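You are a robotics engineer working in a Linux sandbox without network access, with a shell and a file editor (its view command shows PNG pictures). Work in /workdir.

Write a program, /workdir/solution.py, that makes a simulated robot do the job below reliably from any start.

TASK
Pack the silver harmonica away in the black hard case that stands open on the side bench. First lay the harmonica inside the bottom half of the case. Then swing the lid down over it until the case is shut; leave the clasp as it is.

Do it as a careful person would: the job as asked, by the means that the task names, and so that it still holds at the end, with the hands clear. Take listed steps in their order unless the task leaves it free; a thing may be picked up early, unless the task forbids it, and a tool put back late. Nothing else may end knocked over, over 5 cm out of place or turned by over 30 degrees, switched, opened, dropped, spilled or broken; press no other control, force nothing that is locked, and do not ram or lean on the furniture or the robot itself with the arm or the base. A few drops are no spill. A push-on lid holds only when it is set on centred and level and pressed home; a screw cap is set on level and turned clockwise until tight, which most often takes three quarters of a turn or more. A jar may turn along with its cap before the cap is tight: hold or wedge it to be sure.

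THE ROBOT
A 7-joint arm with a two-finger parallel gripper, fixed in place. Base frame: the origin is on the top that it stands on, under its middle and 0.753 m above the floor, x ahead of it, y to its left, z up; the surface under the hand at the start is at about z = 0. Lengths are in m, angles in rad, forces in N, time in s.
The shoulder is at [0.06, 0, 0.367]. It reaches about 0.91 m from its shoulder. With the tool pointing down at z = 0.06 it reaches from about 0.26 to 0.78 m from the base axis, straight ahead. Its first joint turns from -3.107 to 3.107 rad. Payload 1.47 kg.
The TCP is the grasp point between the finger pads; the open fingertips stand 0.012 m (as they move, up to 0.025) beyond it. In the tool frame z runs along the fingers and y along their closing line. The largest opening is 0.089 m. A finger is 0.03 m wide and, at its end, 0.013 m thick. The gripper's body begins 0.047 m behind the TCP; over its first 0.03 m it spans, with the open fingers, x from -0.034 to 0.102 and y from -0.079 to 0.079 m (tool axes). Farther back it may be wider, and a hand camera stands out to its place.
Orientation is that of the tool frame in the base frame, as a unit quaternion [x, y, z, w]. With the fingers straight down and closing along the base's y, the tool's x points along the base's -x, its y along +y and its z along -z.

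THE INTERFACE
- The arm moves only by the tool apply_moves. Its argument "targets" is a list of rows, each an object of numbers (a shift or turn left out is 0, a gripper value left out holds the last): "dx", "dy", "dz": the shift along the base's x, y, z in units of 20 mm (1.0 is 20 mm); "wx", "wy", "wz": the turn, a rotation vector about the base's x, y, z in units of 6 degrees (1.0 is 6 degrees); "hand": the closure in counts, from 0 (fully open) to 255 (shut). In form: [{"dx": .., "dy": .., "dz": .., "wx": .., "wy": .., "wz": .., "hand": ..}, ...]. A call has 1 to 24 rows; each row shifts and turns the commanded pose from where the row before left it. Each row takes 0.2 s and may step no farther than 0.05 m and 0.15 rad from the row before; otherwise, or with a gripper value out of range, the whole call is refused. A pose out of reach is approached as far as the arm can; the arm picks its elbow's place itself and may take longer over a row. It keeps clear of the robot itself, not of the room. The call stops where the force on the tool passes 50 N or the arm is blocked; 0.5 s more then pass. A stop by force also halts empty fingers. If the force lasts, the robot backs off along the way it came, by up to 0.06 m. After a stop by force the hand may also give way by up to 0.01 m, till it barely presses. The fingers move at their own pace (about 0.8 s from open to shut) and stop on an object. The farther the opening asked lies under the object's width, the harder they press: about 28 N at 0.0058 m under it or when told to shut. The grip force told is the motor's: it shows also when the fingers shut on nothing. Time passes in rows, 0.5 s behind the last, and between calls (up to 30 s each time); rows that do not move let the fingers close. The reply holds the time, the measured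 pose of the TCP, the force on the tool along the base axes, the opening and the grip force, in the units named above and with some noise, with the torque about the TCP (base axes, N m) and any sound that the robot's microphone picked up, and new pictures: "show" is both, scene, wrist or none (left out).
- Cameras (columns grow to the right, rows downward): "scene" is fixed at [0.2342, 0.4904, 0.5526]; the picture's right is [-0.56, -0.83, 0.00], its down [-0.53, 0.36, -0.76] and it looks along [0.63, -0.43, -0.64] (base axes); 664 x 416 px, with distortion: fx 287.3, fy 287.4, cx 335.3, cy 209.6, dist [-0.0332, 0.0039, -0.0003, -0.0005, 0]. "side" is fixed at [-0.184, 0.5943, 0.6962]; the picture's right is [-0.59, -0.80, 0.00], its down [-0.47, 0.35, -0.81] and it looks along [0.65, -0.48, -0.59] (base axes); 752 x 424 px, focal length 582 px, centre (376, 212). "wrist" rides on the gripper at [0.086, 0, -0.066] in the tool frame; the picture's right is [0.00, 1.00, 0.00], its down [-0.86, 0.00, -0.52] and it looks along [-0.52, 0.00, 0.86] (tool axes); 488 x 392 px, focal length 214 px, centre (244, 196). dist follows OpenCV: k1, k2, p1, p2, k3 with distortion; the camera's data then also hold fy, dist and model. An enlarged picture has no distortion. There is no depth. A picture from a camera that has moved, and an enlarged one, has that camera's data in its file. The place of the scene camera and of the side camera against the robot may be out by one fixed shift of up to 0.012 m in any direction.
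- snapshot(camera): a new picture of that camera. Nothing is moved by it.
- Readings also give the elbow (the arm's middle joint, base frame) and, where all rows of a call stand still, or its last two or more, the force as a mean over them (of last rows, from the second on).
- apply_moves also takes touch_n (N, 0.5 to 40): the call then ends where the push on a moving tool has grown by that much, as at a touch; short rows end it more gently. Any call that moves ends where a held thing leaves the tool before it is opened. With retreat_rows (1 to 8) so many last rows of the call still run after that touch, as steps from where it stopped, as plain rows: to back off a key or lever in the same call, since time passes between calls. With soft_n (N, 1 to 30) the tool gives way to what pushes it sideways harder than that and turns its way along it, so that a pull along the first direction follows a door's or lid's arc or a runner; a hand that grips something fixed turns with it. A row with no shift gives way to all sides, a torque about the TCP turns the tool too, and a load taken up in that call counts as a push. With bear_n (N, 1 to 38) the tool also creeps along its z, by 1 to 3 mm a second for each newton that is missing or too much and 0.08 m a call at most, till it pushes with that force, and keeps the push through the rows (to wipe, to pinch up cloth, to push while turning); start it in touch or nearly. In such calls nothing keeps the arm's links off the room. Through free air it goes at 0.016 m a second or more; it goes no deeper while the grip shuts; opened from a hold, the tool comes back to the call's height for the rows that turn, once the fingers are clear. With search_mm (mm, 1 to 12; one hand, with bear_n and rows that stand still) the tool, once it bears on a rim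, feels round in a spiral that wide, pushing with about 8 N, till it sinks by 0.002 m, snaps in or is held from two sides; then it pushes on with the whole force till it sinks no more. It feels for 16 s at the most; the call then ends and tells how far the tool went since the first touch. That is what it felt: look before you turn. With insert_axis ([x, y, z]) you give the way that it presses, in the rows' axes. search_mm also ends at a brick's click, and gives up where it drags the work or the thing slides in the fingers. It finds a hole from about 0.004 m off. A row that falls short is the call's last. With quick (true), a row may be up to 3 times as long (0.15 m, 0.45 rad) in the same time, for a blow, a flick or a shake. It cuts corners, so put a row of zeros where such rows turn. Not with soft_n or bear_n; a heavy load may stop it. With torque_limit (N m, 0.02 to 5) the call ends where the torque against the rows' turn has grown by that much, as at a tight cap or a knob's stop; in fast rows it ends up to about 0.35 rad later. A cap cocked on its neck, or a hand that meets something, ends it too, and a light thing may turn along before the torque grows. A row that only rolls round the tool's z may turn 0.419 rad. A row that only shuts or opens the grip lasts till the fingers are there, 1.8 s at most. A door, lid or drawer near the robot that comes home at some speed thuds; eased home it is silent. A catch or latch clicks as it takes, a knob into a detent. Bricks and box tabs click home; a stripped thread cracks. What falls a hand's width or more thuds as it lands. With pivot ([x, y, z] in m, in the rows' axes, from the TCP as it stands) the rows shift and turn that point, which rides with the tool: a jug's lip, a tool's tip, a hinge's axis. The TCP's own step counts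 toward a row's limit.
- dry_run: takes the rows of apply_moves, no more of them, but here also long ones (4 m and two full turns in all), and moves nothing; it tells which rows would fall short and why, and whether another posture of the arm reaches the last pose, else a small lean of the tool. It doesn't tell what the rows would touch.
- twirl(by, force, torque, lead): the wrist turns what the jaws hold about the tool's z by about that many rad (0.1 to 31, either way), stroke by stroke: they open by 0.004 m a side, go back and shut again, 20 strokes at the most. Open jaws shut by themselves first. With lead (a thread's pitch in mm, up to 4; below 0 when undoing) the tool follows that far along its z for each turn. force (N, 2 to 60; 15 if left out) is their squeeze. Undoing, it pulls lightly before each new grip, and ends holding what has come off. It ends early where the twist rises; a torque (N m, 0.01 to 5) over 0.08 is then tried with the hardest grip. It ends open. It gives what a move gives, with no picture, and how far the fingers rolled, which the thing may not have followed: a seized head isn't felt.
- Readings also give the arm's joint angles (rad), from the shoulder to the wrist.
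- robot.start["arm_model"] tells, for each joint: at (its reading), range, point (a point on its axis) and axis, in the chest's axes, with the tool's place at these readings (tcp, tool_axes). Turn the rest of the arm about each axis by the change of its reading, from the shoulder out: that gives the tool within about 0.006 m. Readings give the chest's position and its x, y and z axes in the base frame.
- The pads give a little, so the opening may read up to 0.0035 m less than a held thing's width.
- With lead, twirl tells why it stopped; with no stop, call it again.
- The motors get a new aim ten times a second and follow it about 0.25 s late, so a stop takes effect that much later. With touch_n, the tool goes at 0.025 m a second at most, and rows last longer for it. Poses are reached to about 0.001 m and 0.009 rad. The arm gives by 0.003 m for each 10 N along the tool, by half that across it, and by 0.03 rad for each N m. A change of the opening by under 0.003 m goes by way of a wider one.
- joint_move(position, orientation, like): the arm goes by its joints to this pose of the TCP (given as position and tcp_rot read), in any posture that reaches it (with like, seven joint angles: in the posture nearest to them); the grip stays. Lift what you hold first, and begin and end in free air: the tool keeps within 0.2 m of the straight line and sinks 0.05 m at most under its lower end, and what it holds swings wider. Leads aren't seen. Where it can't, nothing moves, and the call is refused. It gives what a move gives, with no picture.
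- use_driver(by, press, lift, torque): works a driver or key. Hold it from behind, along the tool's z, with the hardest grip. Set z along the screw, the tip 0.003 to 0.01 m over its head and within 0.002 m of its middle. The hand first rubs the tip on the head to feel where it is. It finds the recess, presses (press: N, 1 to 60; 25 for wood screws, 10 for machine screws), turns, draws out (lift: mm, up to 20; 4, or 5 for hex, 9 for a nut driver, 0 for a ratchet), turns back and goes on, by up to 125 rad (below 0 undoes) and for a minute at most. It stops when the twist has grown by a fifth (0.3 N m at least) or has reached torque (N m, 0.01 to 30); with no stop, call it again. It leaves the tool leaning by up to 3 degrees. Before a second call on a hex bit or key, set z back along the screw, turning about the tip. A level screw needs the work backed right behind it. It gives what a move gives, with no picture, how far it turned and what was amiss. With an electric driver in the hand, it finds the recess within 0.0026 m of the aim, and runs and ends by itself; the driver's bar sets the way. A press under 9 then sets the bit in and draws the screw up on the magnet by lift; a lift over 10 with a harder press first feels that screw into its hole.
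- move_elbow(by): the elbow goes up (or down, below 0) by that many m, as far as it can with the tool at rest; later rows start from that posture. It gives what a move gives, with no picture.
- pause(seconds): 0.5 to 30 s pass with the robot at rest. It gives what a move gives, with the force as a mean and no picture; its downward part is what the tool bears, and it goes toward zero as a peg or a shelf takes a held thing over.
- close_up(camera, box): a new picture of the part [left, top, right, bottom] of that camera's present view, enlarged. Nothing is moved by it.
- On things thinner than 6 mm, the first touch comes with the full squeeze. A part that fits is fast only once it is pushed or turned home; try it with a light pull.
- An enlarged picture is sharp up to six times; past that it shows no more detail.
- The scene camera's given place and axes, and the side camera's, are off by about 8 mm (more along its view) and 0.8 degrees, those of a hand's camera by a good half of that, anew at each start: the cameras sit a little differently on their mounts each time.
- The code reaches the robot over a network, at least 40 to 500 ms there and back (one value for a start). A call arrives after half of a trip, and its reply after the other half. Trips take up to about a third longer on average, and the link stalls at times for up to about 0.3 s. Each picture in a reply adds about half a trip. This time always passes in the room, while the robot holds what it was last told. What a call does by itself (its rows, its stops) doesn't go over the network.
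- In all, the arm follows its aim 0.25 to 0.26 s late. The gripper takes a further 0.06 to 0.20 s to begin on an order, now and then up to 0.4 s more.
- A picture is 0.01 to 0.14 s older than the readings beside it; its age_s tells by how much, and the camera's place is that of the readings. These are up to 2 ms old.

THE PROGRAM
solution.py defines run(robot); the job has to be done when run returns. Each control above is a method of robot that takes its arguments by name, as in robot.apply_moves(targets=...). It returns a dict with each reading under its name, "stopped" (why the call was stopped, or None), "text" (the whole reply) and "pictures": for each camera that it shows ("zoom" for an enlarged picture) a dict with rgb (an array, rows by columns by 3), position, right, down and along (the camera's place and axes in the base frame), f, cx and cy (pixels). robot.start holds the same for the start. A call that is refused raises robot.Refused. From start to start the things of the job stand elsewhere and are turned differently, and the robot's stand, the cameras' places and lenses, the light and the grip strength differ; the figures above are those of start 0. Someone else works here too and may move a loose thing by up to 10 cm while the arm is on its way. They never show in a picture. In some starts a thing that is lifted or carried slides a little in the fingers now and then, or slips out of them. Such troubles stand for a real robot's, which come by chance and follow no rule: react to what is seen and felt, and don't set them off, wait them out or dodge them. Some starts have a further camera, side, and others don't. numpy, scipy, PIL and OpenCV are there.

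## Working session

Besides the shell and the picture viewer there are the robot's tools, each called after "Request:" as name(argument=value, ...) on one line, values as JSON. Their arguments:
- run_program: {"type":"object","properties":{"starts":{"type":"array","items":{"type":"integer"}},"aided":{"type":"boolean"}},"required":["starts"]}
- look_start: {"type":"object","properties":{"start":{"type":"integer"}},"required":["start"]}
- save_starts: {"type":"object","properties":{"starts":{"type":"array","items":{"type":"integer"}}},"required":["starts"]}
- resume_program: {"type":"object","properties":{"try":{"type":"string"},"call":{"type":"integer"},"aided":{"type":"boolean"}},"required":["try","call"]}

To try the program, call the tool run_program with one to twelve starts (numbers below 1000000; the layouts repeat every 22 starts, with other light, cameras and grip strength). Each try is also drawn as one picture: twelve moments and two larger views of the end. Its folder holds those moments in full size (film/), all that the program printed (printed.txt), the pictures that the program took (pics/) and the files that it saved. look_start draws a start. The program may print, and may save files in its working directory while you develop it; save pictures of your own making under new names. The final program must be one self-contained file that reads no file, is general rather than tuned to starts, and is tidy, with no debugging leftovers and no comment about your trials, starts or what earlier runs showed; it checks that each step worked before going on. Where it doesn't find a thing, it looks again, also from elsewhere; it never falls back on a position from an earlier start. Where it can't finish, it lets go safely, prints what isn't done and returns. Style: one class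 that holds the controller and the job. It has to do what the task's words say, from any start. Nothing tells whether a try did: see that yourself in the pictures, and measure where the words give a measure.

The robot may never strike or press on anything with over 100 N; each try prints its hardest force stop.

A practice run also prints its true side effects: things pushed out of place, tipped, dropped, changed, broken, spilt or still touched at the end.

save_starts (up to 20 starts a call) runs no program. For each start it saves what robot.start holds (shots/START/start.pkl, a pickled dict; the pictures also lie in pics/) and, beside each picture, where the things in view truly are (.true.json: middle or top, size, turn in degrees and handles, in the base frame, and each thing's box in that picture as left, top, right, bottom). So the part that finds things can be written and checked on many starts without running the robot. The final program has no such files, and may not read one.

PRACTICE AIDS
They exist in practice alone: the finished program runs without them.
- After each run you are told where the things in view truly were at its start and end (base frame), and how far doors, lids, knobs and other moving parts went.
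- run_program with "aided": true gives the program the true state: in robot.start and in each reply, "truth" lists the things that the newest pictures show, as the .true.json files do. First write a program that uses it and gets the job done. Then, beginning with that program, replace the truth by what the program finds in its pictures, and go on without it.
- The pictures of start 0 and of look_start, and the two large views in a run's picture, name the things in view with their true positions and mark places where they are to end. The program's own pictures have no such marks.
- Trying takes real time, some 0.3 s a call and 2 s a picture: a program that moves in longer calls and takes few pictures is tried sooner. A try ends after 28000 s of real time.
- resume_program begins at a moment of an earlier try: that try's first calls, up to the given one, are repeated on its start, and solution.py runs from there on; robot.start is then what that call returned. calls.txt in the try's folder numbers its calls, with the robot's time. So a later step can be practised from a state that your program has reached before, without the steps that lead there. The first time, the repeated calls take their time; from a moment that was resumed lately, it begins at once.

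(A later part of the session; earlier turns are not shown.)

View /workdir/pics/m_scene0.png

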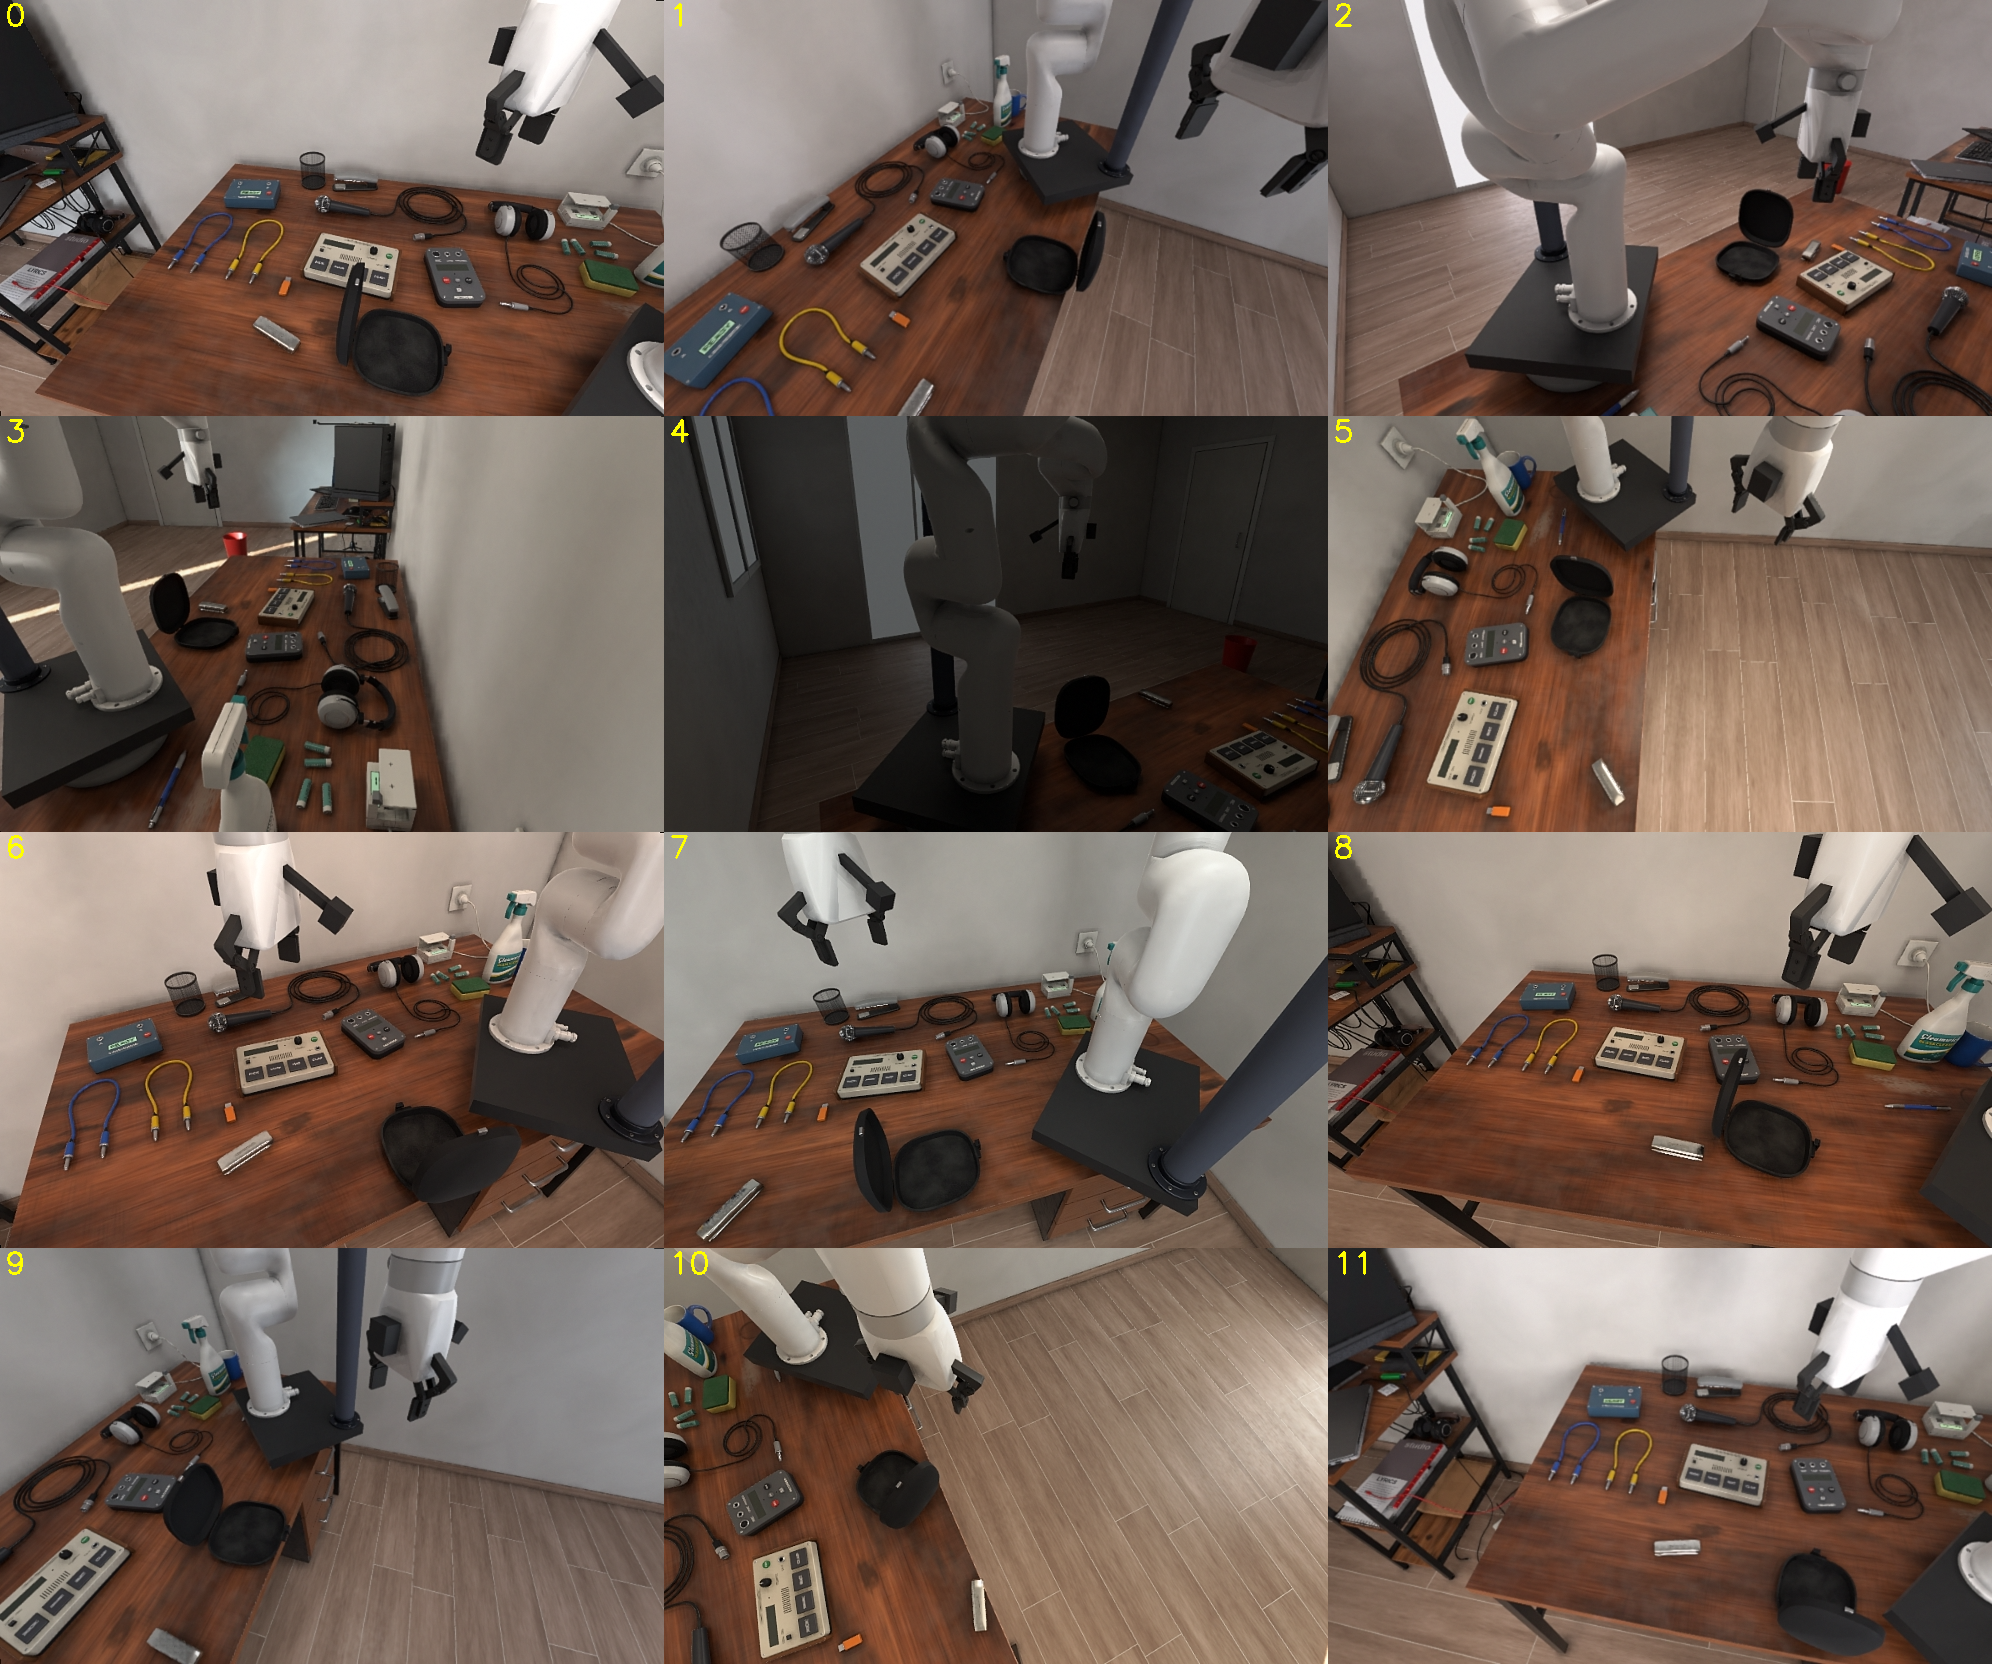

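View /workdir/pics/m_scene1.png

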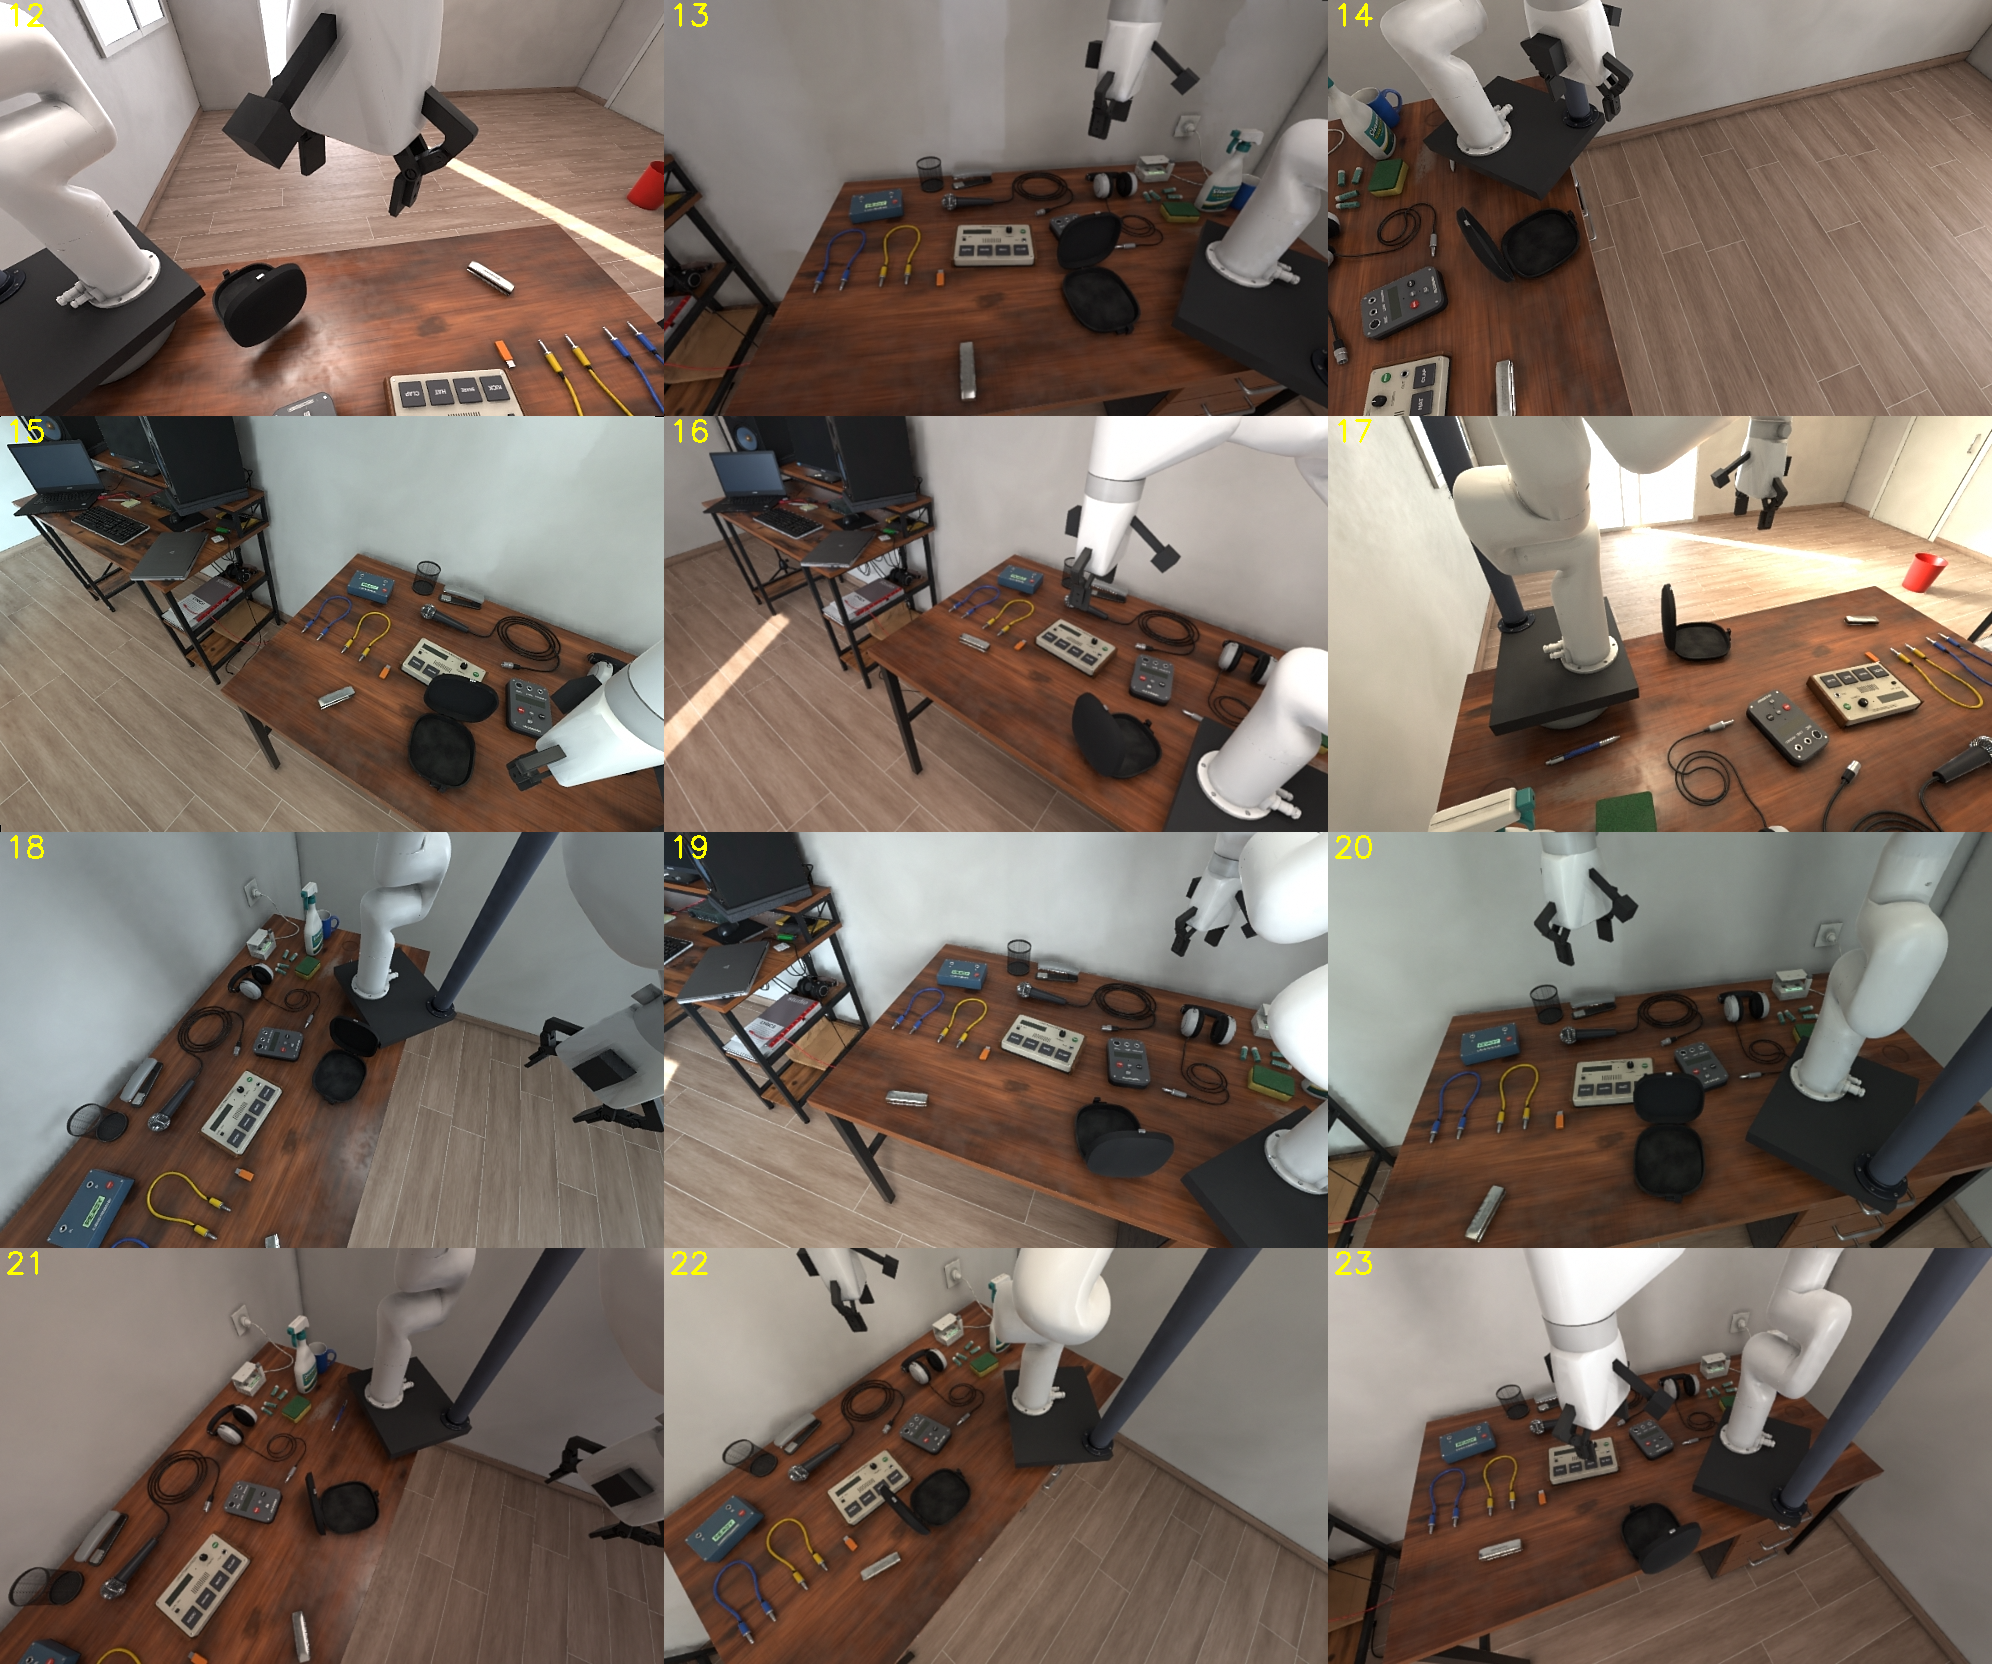

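View /workdir/pics/m_side0.png

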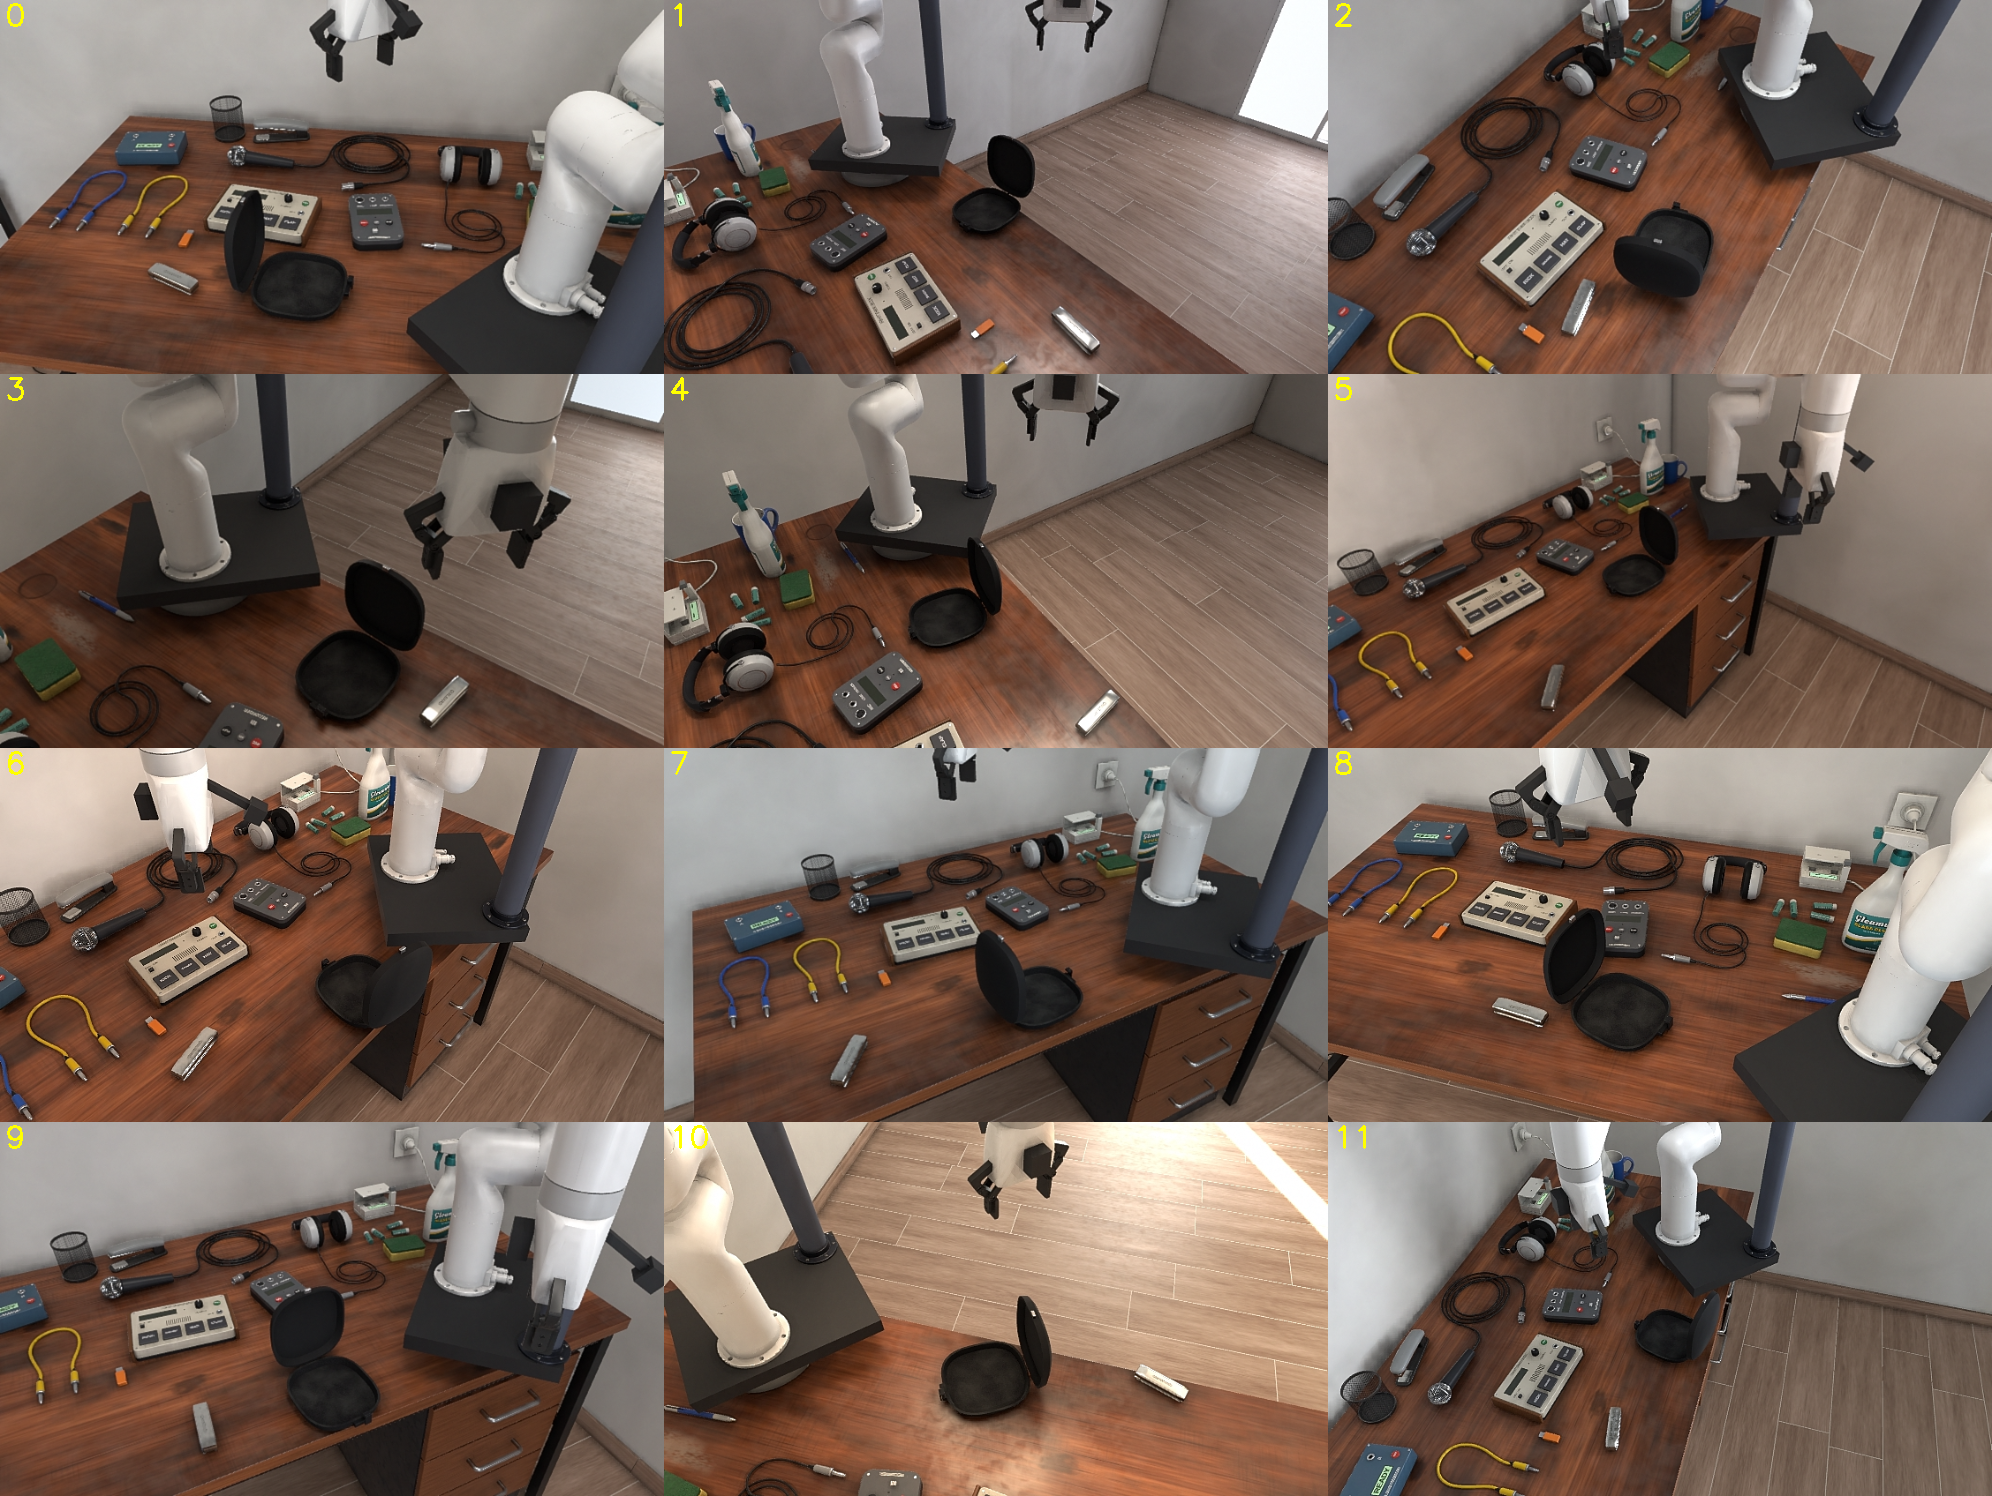

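View /workdir/pics/m_side1.png

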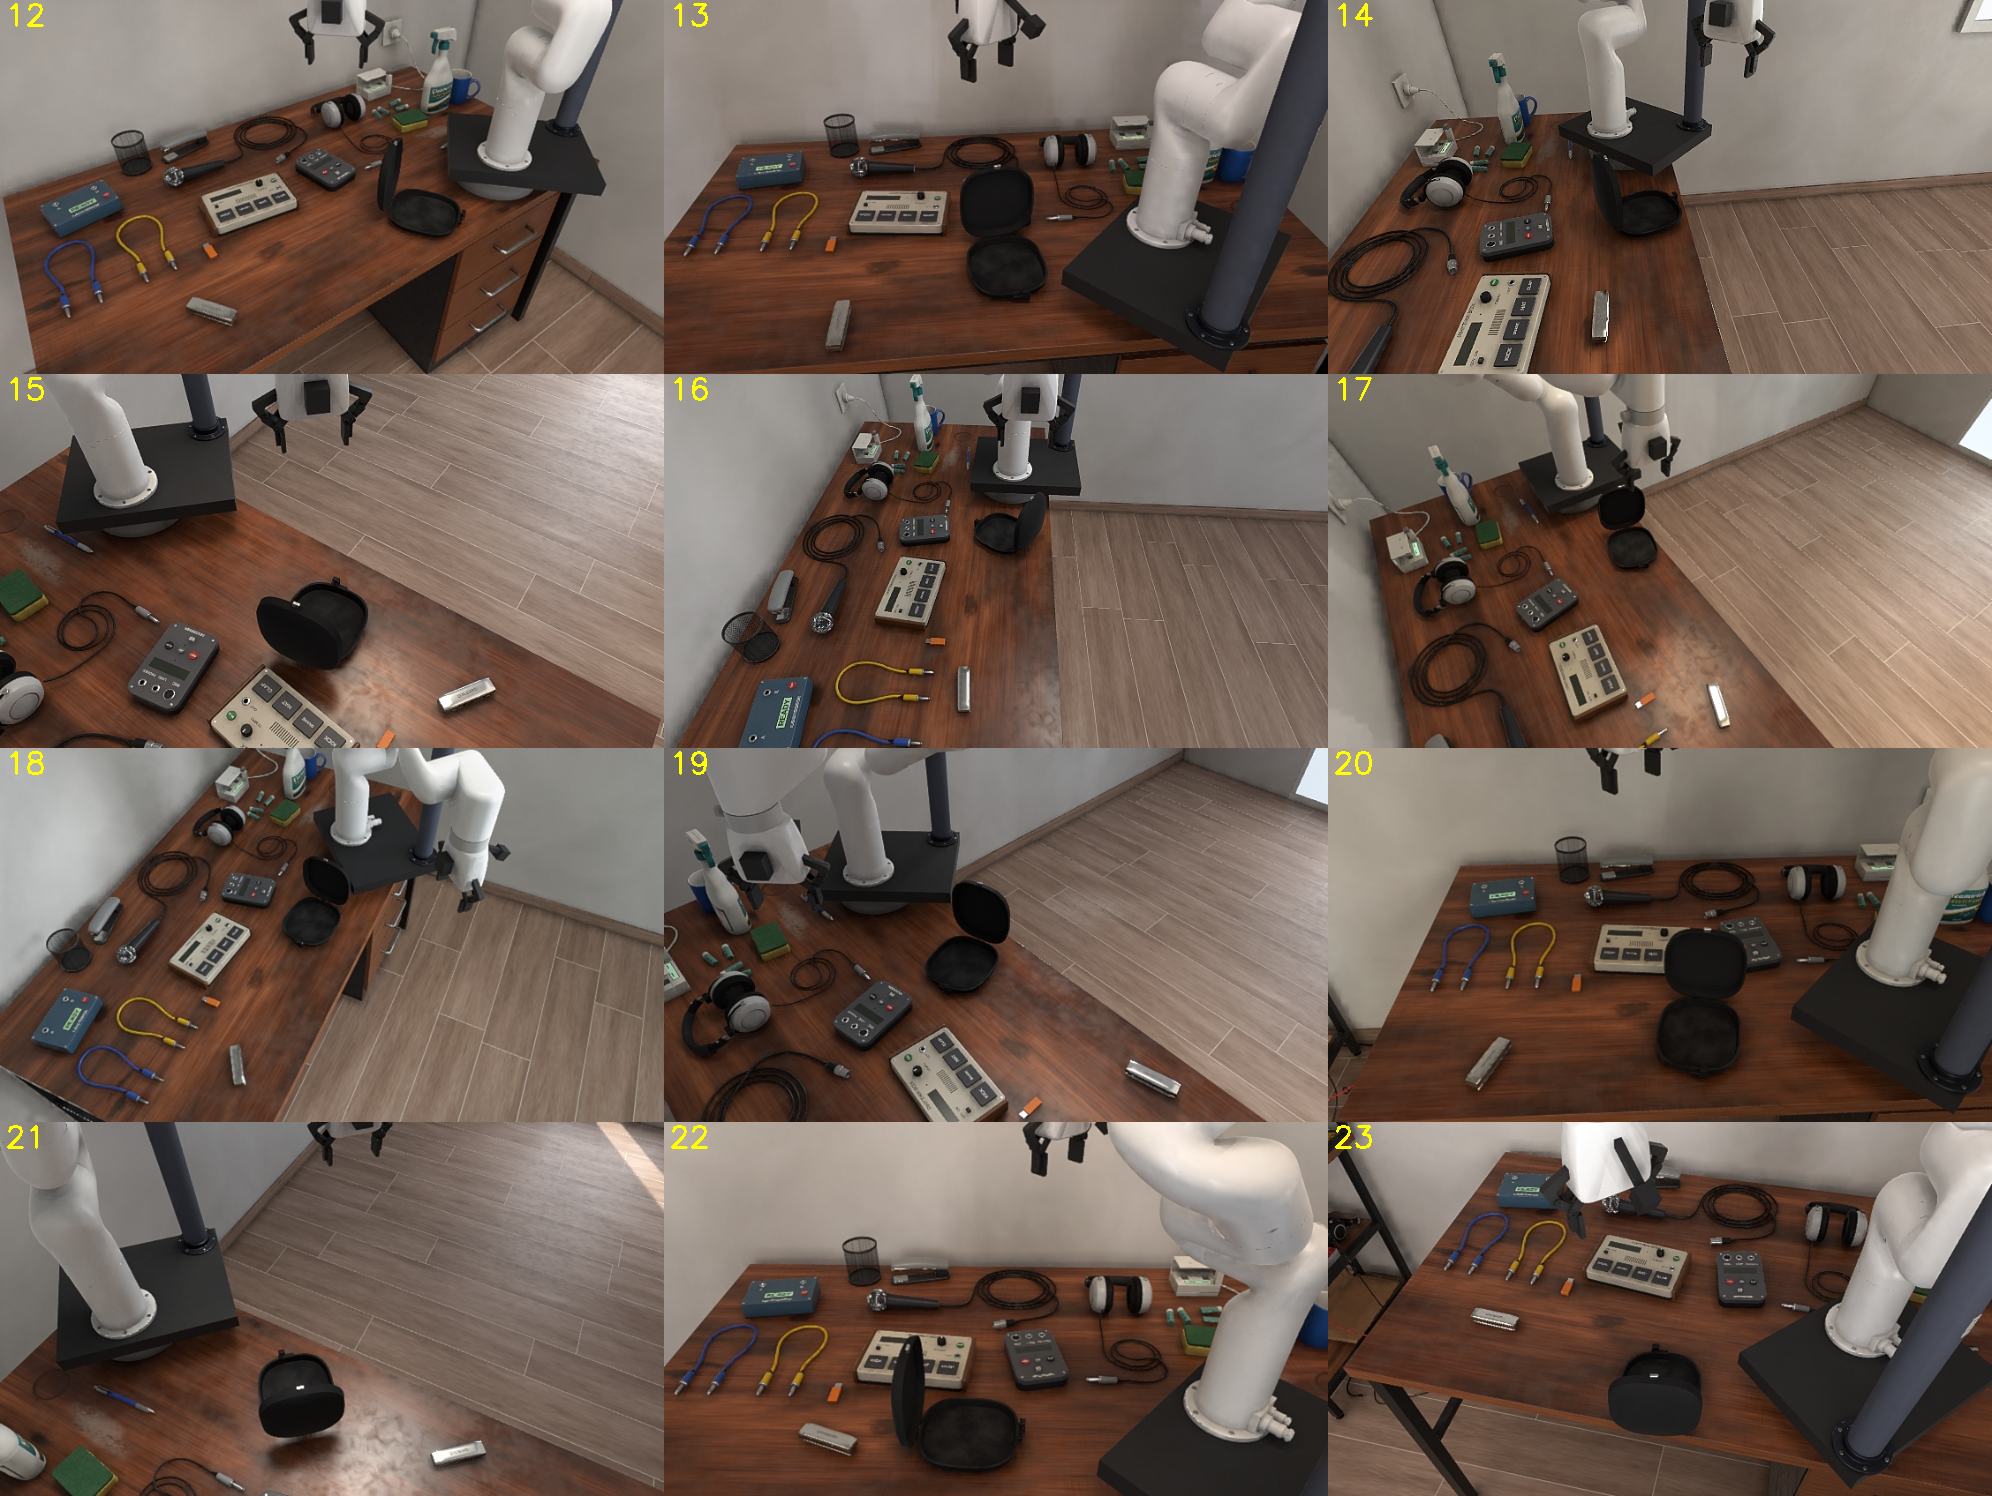

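View /workdir/pics/m_wrist0.png

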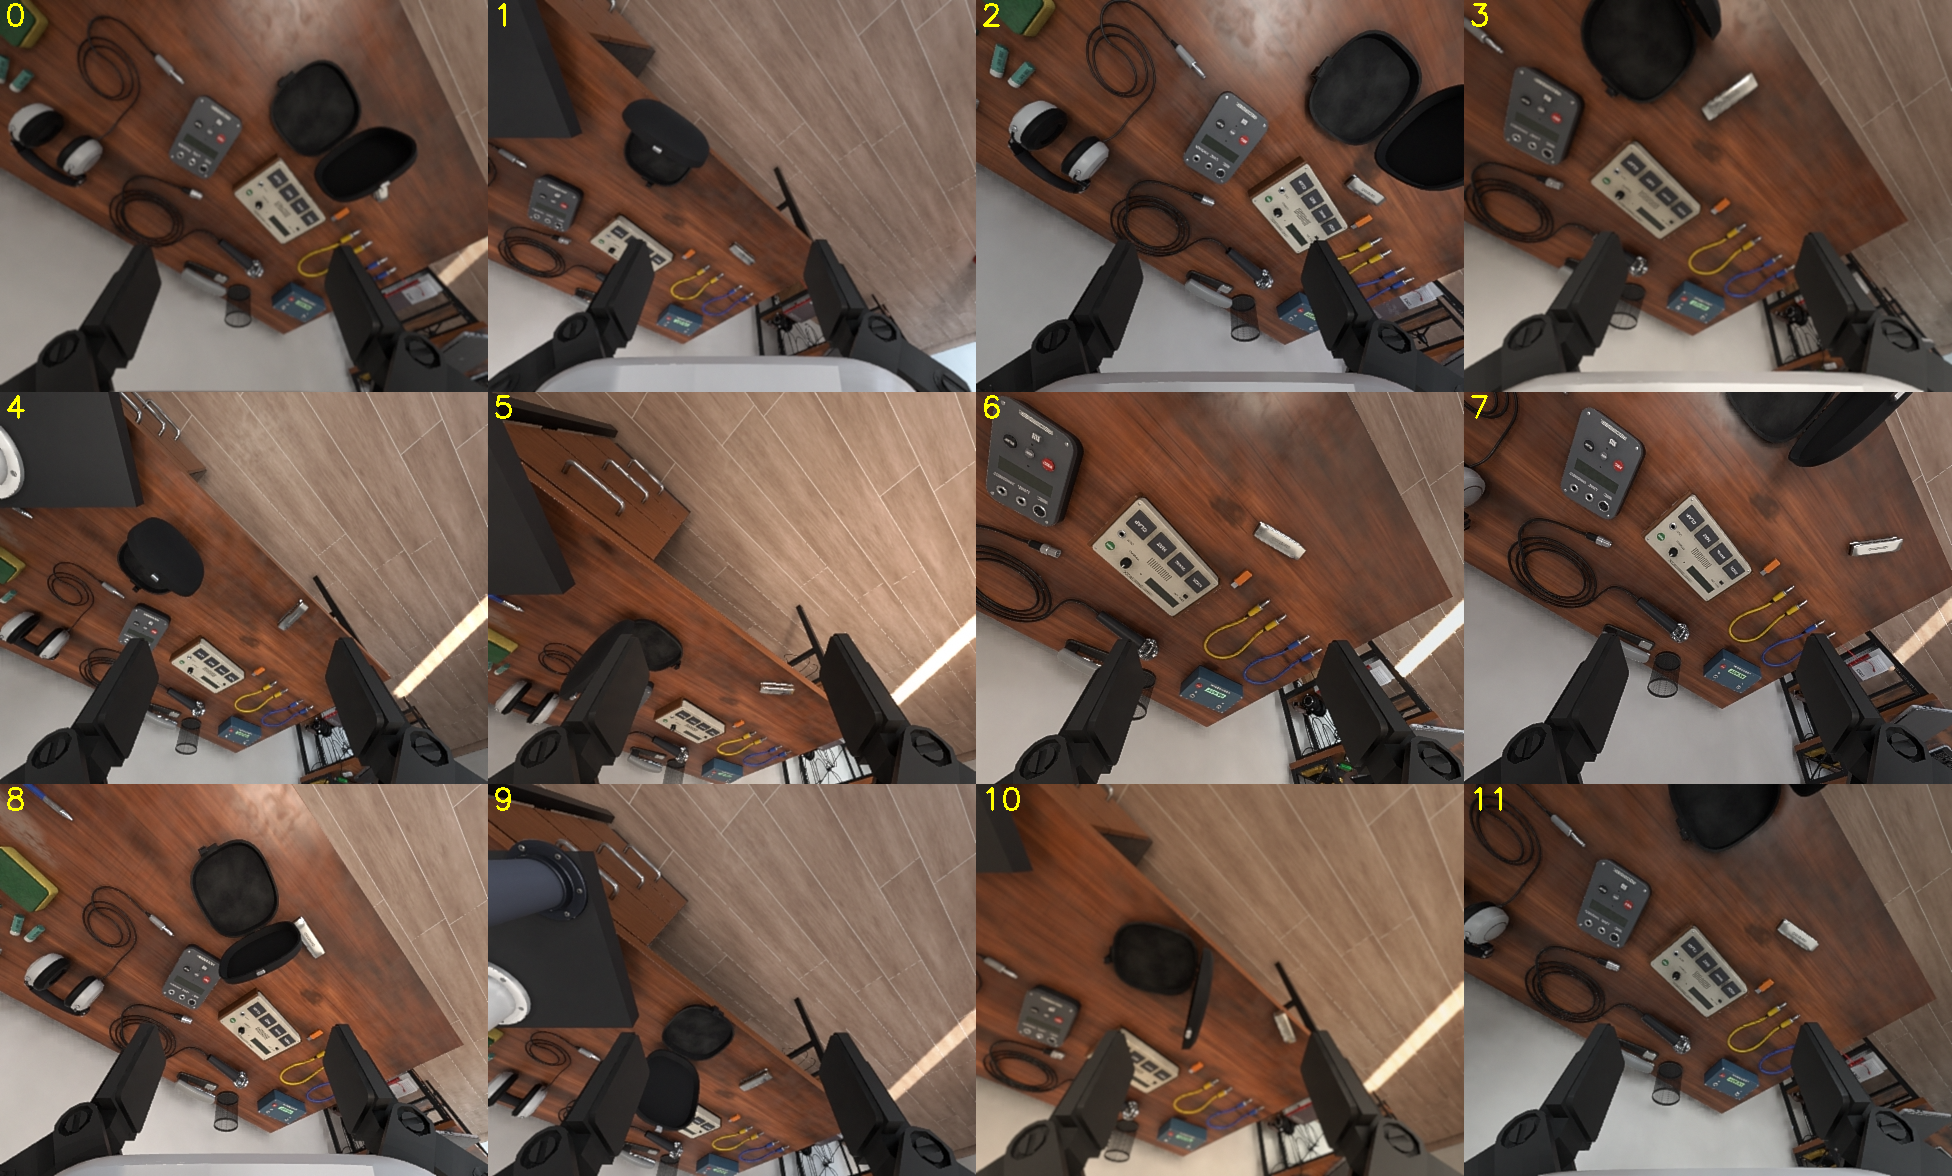

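```bash
cd /workdir; cat > solution.py <<'E'
import numpy as np, pickle
from scipy.spatial.transform import Rotation as Rot
def down(yaw):
    return Rot.from_euler('z',yaw)*Rot.from_quat([0,1,0,0])
class C:
    def __init__(s,robot):
        s.r=robot; s.st=robot.start; s.log=[]
    def go(s,p,R,hand=None,**k):
        p0=np.array(s.st['position']); R0=Rot.from_quat(s.st['tcp_rot'])
        d=np.array(p)-p0; w=(R*R0.inv()).as_rotvec()
        n=int(max(np.linalg.norm(d)/0.04,np.linalg.norm(w)/0.14))+1
        row=dict(zip(['dx','dy','dz','wx','wy','wz'],[*(d/n/0.02),*(np.degrees(w)/n/6)]))
        if hand is not None: row['hand']=hand
        s.st=s.r.apply_moves(targets=[row]*n,**k)
        print('go',np.round(p,3),s.st['text'])
        return s.st
def run(robot):
    c=C(robot)
    T={t['name']:t for t in robot.start['truth']}
    print(T['hard case'])
    cc=np.array(T['hard case']['centre']); pv=np.array(T['hard case lid']['pivot'])
    u=pv-cc; u[2]=0; u/=np.linalg.norm(u); yaw=np.arctan2(u[1],u[0])
    print(robot.dry_run(targets=[{'dx':30}])['text'])
    def zoom(cam,pts,st):
        p=st['pictures'][cam]
        q=np.array(pts)-p['position']
        uv=np.c_[q@p['right'],q@p['down']]/(q@p['along'])[:,None]*p['f']+[p['cx'],p['cy']]
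        H,W=p['rgb'].shape[:2]
        b=[max(0,uv[:,0].min()),max(0,uv[:,1].min()),min(W,uv[:,0].max()),min(H,uv[:,1].max())]
        r=robot.close_up(camera=cam,box=[int(x) for x in b]); print(b,r['text'],{k:(v.shape if k=='rgb' else v) for k,v in r['pictures']['zoom'].items()})
    box=lambda c,r,h:[[c[0]+a*r,c[1]+b*r,z] for a in(-1,1) for b in (-1,1) for z in (0,h)]
    zoom('side',box(cc,.1,.2),robot.start)
    zoom('scene',box(cc,.1,.2),robot.start)
    st=c.go(cc-0.06*u+[0,0,.24],down(yaw),show='both')
    zoom('wrist',box(cc,.1,.05),st)
    robot.snapshot(camera='side')
    h=np.array(T['harmonica']['centre'])
    st=c.go(h+[0,0,.25],down(yaw),show='wrist')
    zoom('wrist',box(h,.07,.02),st)
E
```

```text
(no output)
```

Request:
run_program(starts=[0], aided=true)

```text
start 0: the program ran to its end; ended at 10 s after 8 calls; force stops 0; side effects: none; picture: runs/003_start0/film.png
truly, at the start (base frame, m): harmonica middle [0.51, 0.437, 0.011], turned -155.0 degrees; hard case middle [0.355, 0.259, 0.01], turned -48.0 degrees; hard case lid middle [0.43, 0.327, 0.103], turned to 90.0 degrees (shut 0.0, open 110.0); record button middle [0.403, 0.077, 0.032], slid to -0.0 (shut 0.0, open 0.002); recorder phantom power button middle [0.389, 0.056, 0.032], slid to -0.0 (shut 0.0, open 0.002); play button middle [0.375, 0.036, 0.032], slid to -0.0 (shut 0.0, open 0.002); hard case clasp middle [0.301, 0.189, 0.023], slid to 0.016 (shut 0.0, open 0.016); clap pad middle [0.489, 0.197, 0.035], slid to -0.0 (shut 0.0, open 0.002); field recorder middle [0.41, 0.043, 0.015], turned -124.0 degrees; start button middle [0.525, 0.135, 0.034], slid to -0.0 (shut 0.0, open 0.002); tempo knob middle [0.556, 0.158, 0.039], turned to 135.0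 degrees (shut 0.0, open 270.0); hat pad middle [0.525, 0.226, 0.035], slid to -0.0 (shut 0.0, open 0.002); headphone plug middle [0.278, -0.019, 0.006], turned 45.0 degrees; snare pad middle [0.561, 0.255, 0.035], slid to -0.0 (shut 0.0, open 0.002); drum machine middle [0.566, 0.212, 0.017], turned -141.0 degrees; microphone plug middle [0.537, -0.008, 0.009], turned 15.0 degrees
truly, at the end (base frame, m): harmonica middle [0.51, 0.437, 0.011], turned -155.0 degrees; hard case middle [0.355, 0.259, 0.01], turned -48.0 degrees; hard case lid middle [0.43, 0.327, 0.103], turned to 90.0 degrees (shut 0.0, open 110.0); orange usb stick middle [0.602, 0.373, 0.004], turned -135.0 degrees; kick pad middle [0.597, 0.284, 0.035], slid to -0.0 (shut 0.0, open 0.002); snare pad middle [0.561, 0.255, 0.035], slid to -0.0 (shut 0.0, open 0.002); hat pad middle [0.525, 0.226, 0.035], slid to -0.0 (shut 0.0, open 0.002); drum machine power switch middle [0.629, 0.258, 0.035], slid to 0.0 (shut 0.0, open 0.011); yellow jack plug middle [0.684, 0.405, 0.007], turned -174.0 degrees; clap pad middle [0.489, 0.197, 0.035], slid to -0.0 (shut 0.0, open 0.002); drum machine middle [0.566, 0.212, 0.017], turned -141.0 degrees; yellow jack plug middle [0.726, 0.448, 0.007], turned 81.0 degrees; tempo knob middle [0.556, 0.158, 0.039], turned to 135.0 degrees (shut 0.0, open 270.0); start button middle [0.525, 0.135, 0.034], slid to -0.0 (shut 0.0, open 0.002); hard case clasp middle [0.301, 0.189, 0.023], slid to 0.016 (shut 0.0, open 0.016); yellow patch lead middle [0.779, 0.353, 0.004]
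truly, parts that move: hard case lid turns from 0 (shut) to 110 (open) degrees: 90 at the start, 90 to 90 on the way, 90 at the end; record button slides from 0 (shut) to 2 (open) mm: -0 at the start, -0 to -0 on the way, -0 at the end; recorder phantom power button slides from 0 (shut) to 2 (open) mm: -0 at the start, -0 to -0 on the way, -0 at the end; play button slides from 0 (shut) to 2 (open) mm: -0 at the start, -0 to -0 on the way, -0 at the end; hard case clasp slides from 0 (shut) to 16 (open) mm: 16 at the start, 16 to 16 on the way, 16 at the end; clap pad slides from 0 (shut) to 2 (open) mm: -0 at the start, -0 to -0 on the way, -0 at the end; start button slides from 0 (shut) to 2 (open) mm: -0 at the start, -0 to -0 on the way, -0 at the end; tempo knob turns from 0 (shut) to 270 (open) degrees: 135 at the start, 135 to 135 on the way, 135 at the end
, 'down': array([-0.4729,  0.3488, -0.8092]), 'along': array([ 0.6512, -0.4803, -0.5876]), 'f': 1069.1, 'cx': 439.3, 'cy': 62.4, 'age_s': 0.015, 'rgb': (424, 752, 3)}
[np.float64(324.7795179422203), np.float64(227.6786505671717), np.float64(532.172632598925), 416] 2.12 times; it has an f, cx and cy of its own {'position': array([0.2342, 0.4904, 0.5526]), 'right': array([-0.5623, -0.8269,  0.    ]), 'down': array([-0.5327,  0.3622, -0.7649]), 'along': array([ 0.6325, -0.4301, -0.6442]), 'f': 608.9, 'cx': 128.6, 'cy': -37.0, 'age_s': 0.043, 'rgb': (415, 664, 3)}
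go [0.311 0.219 0.25 ] clock: 3.7
position: [0.3113, 0.2177, 0.2499]
tcp_rot: [-0.36, 0.933, -0.002, 0.001]
contact_force: [-0.4, 0.6, 0.3]
wrist_torque: [0.03, -0.02, 0.02]
grip_width: 0.0889
finger_force: 0.0
joint angles: [1.461, -0.48, -0.733, 2.621, -0.4, 0.93, -2.843]
elbow: [0.0868, -0.1059, 0.6441]
joints allow a turn about the tool's z of: [6.283, -0.698]
chest position: [0.0, -0.0001, 0.3671]
chest axes: [[1.0, 0.0, 0.0], [0.0, 1.0, 0.0], [0.0, 0.0, 1.0]]
[np.float64(145.86799839010322), np.float64(70.37567974923743), np.float64(345.70974313471913), np.float64(257.3855167930209)] 2.10 times; it has an f, cx and cy of its own {'position': array([0.2466, 0.161 , 0.3159]), 'right': array([-0.67  ,  0.7423, -0.0013]), 'down': array([0.6335, 0.5728, 0.5202]), 'along': array([ 0.3869,  0.3477, -0.8541]), 'f': 449.5, 'cx': 241.9, 'cy': 264.1, 'age_s': 0.015, 'rgb': (392, 488, 3)}
go [0.51  0.437 0.261] clock: 9.0
position: [0.4969, 0.4236, 0.2618]
tcp_rot: [-0.36, 0.933, 0.0, 0.0]
contact_force: [0.1, -0.5, 0.8]
wrist_torque: [0.03, 0.0, -0.02]
grip_width: 0.0889
finger_force: 0.1
joint angles: [3.065, -1.197, -1.602, 1.433, -1.196, 1.593, -2.524]
elbow: [0.3373, 0.0309, 0.471]
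out of reach, approached as far as the arm can: row 8 (row 8: joint 1 at its end (1 is at the shoulder); short by 0.021 m and 0.0 rad)
joints allow a turn about the tool's z of: [5.585, -0.524]
chest position: [0.0, -0.0001, 0.3671]
chest axes: [[1.0, 0.0, 0.0], [0.0, 1.0, 0.0], [0.0, 0.0, 1.0]]
[np.float64(177.61316006752025), np.float64(71.23538518798918), np.float64(311.14033157825753), np.float64(204.49431956761285)] 2.95 times; it has an f, cx and cy of its own {'position': array([0.4325, 0.367 , 0.328 ]), 'right': array([-6.722e-01,  7.403e-01,  2.000e-04]), 'down': array([0.6338, 0.5754, 0.5169]), 'along': array([ 0.3825,  0.3476, -0.856 ]), 'f': 632.0, 'cx': 244.0, 'cy': 368.4, 'age_s': 0.029, 'rgb': (392, 488, 3)}
```

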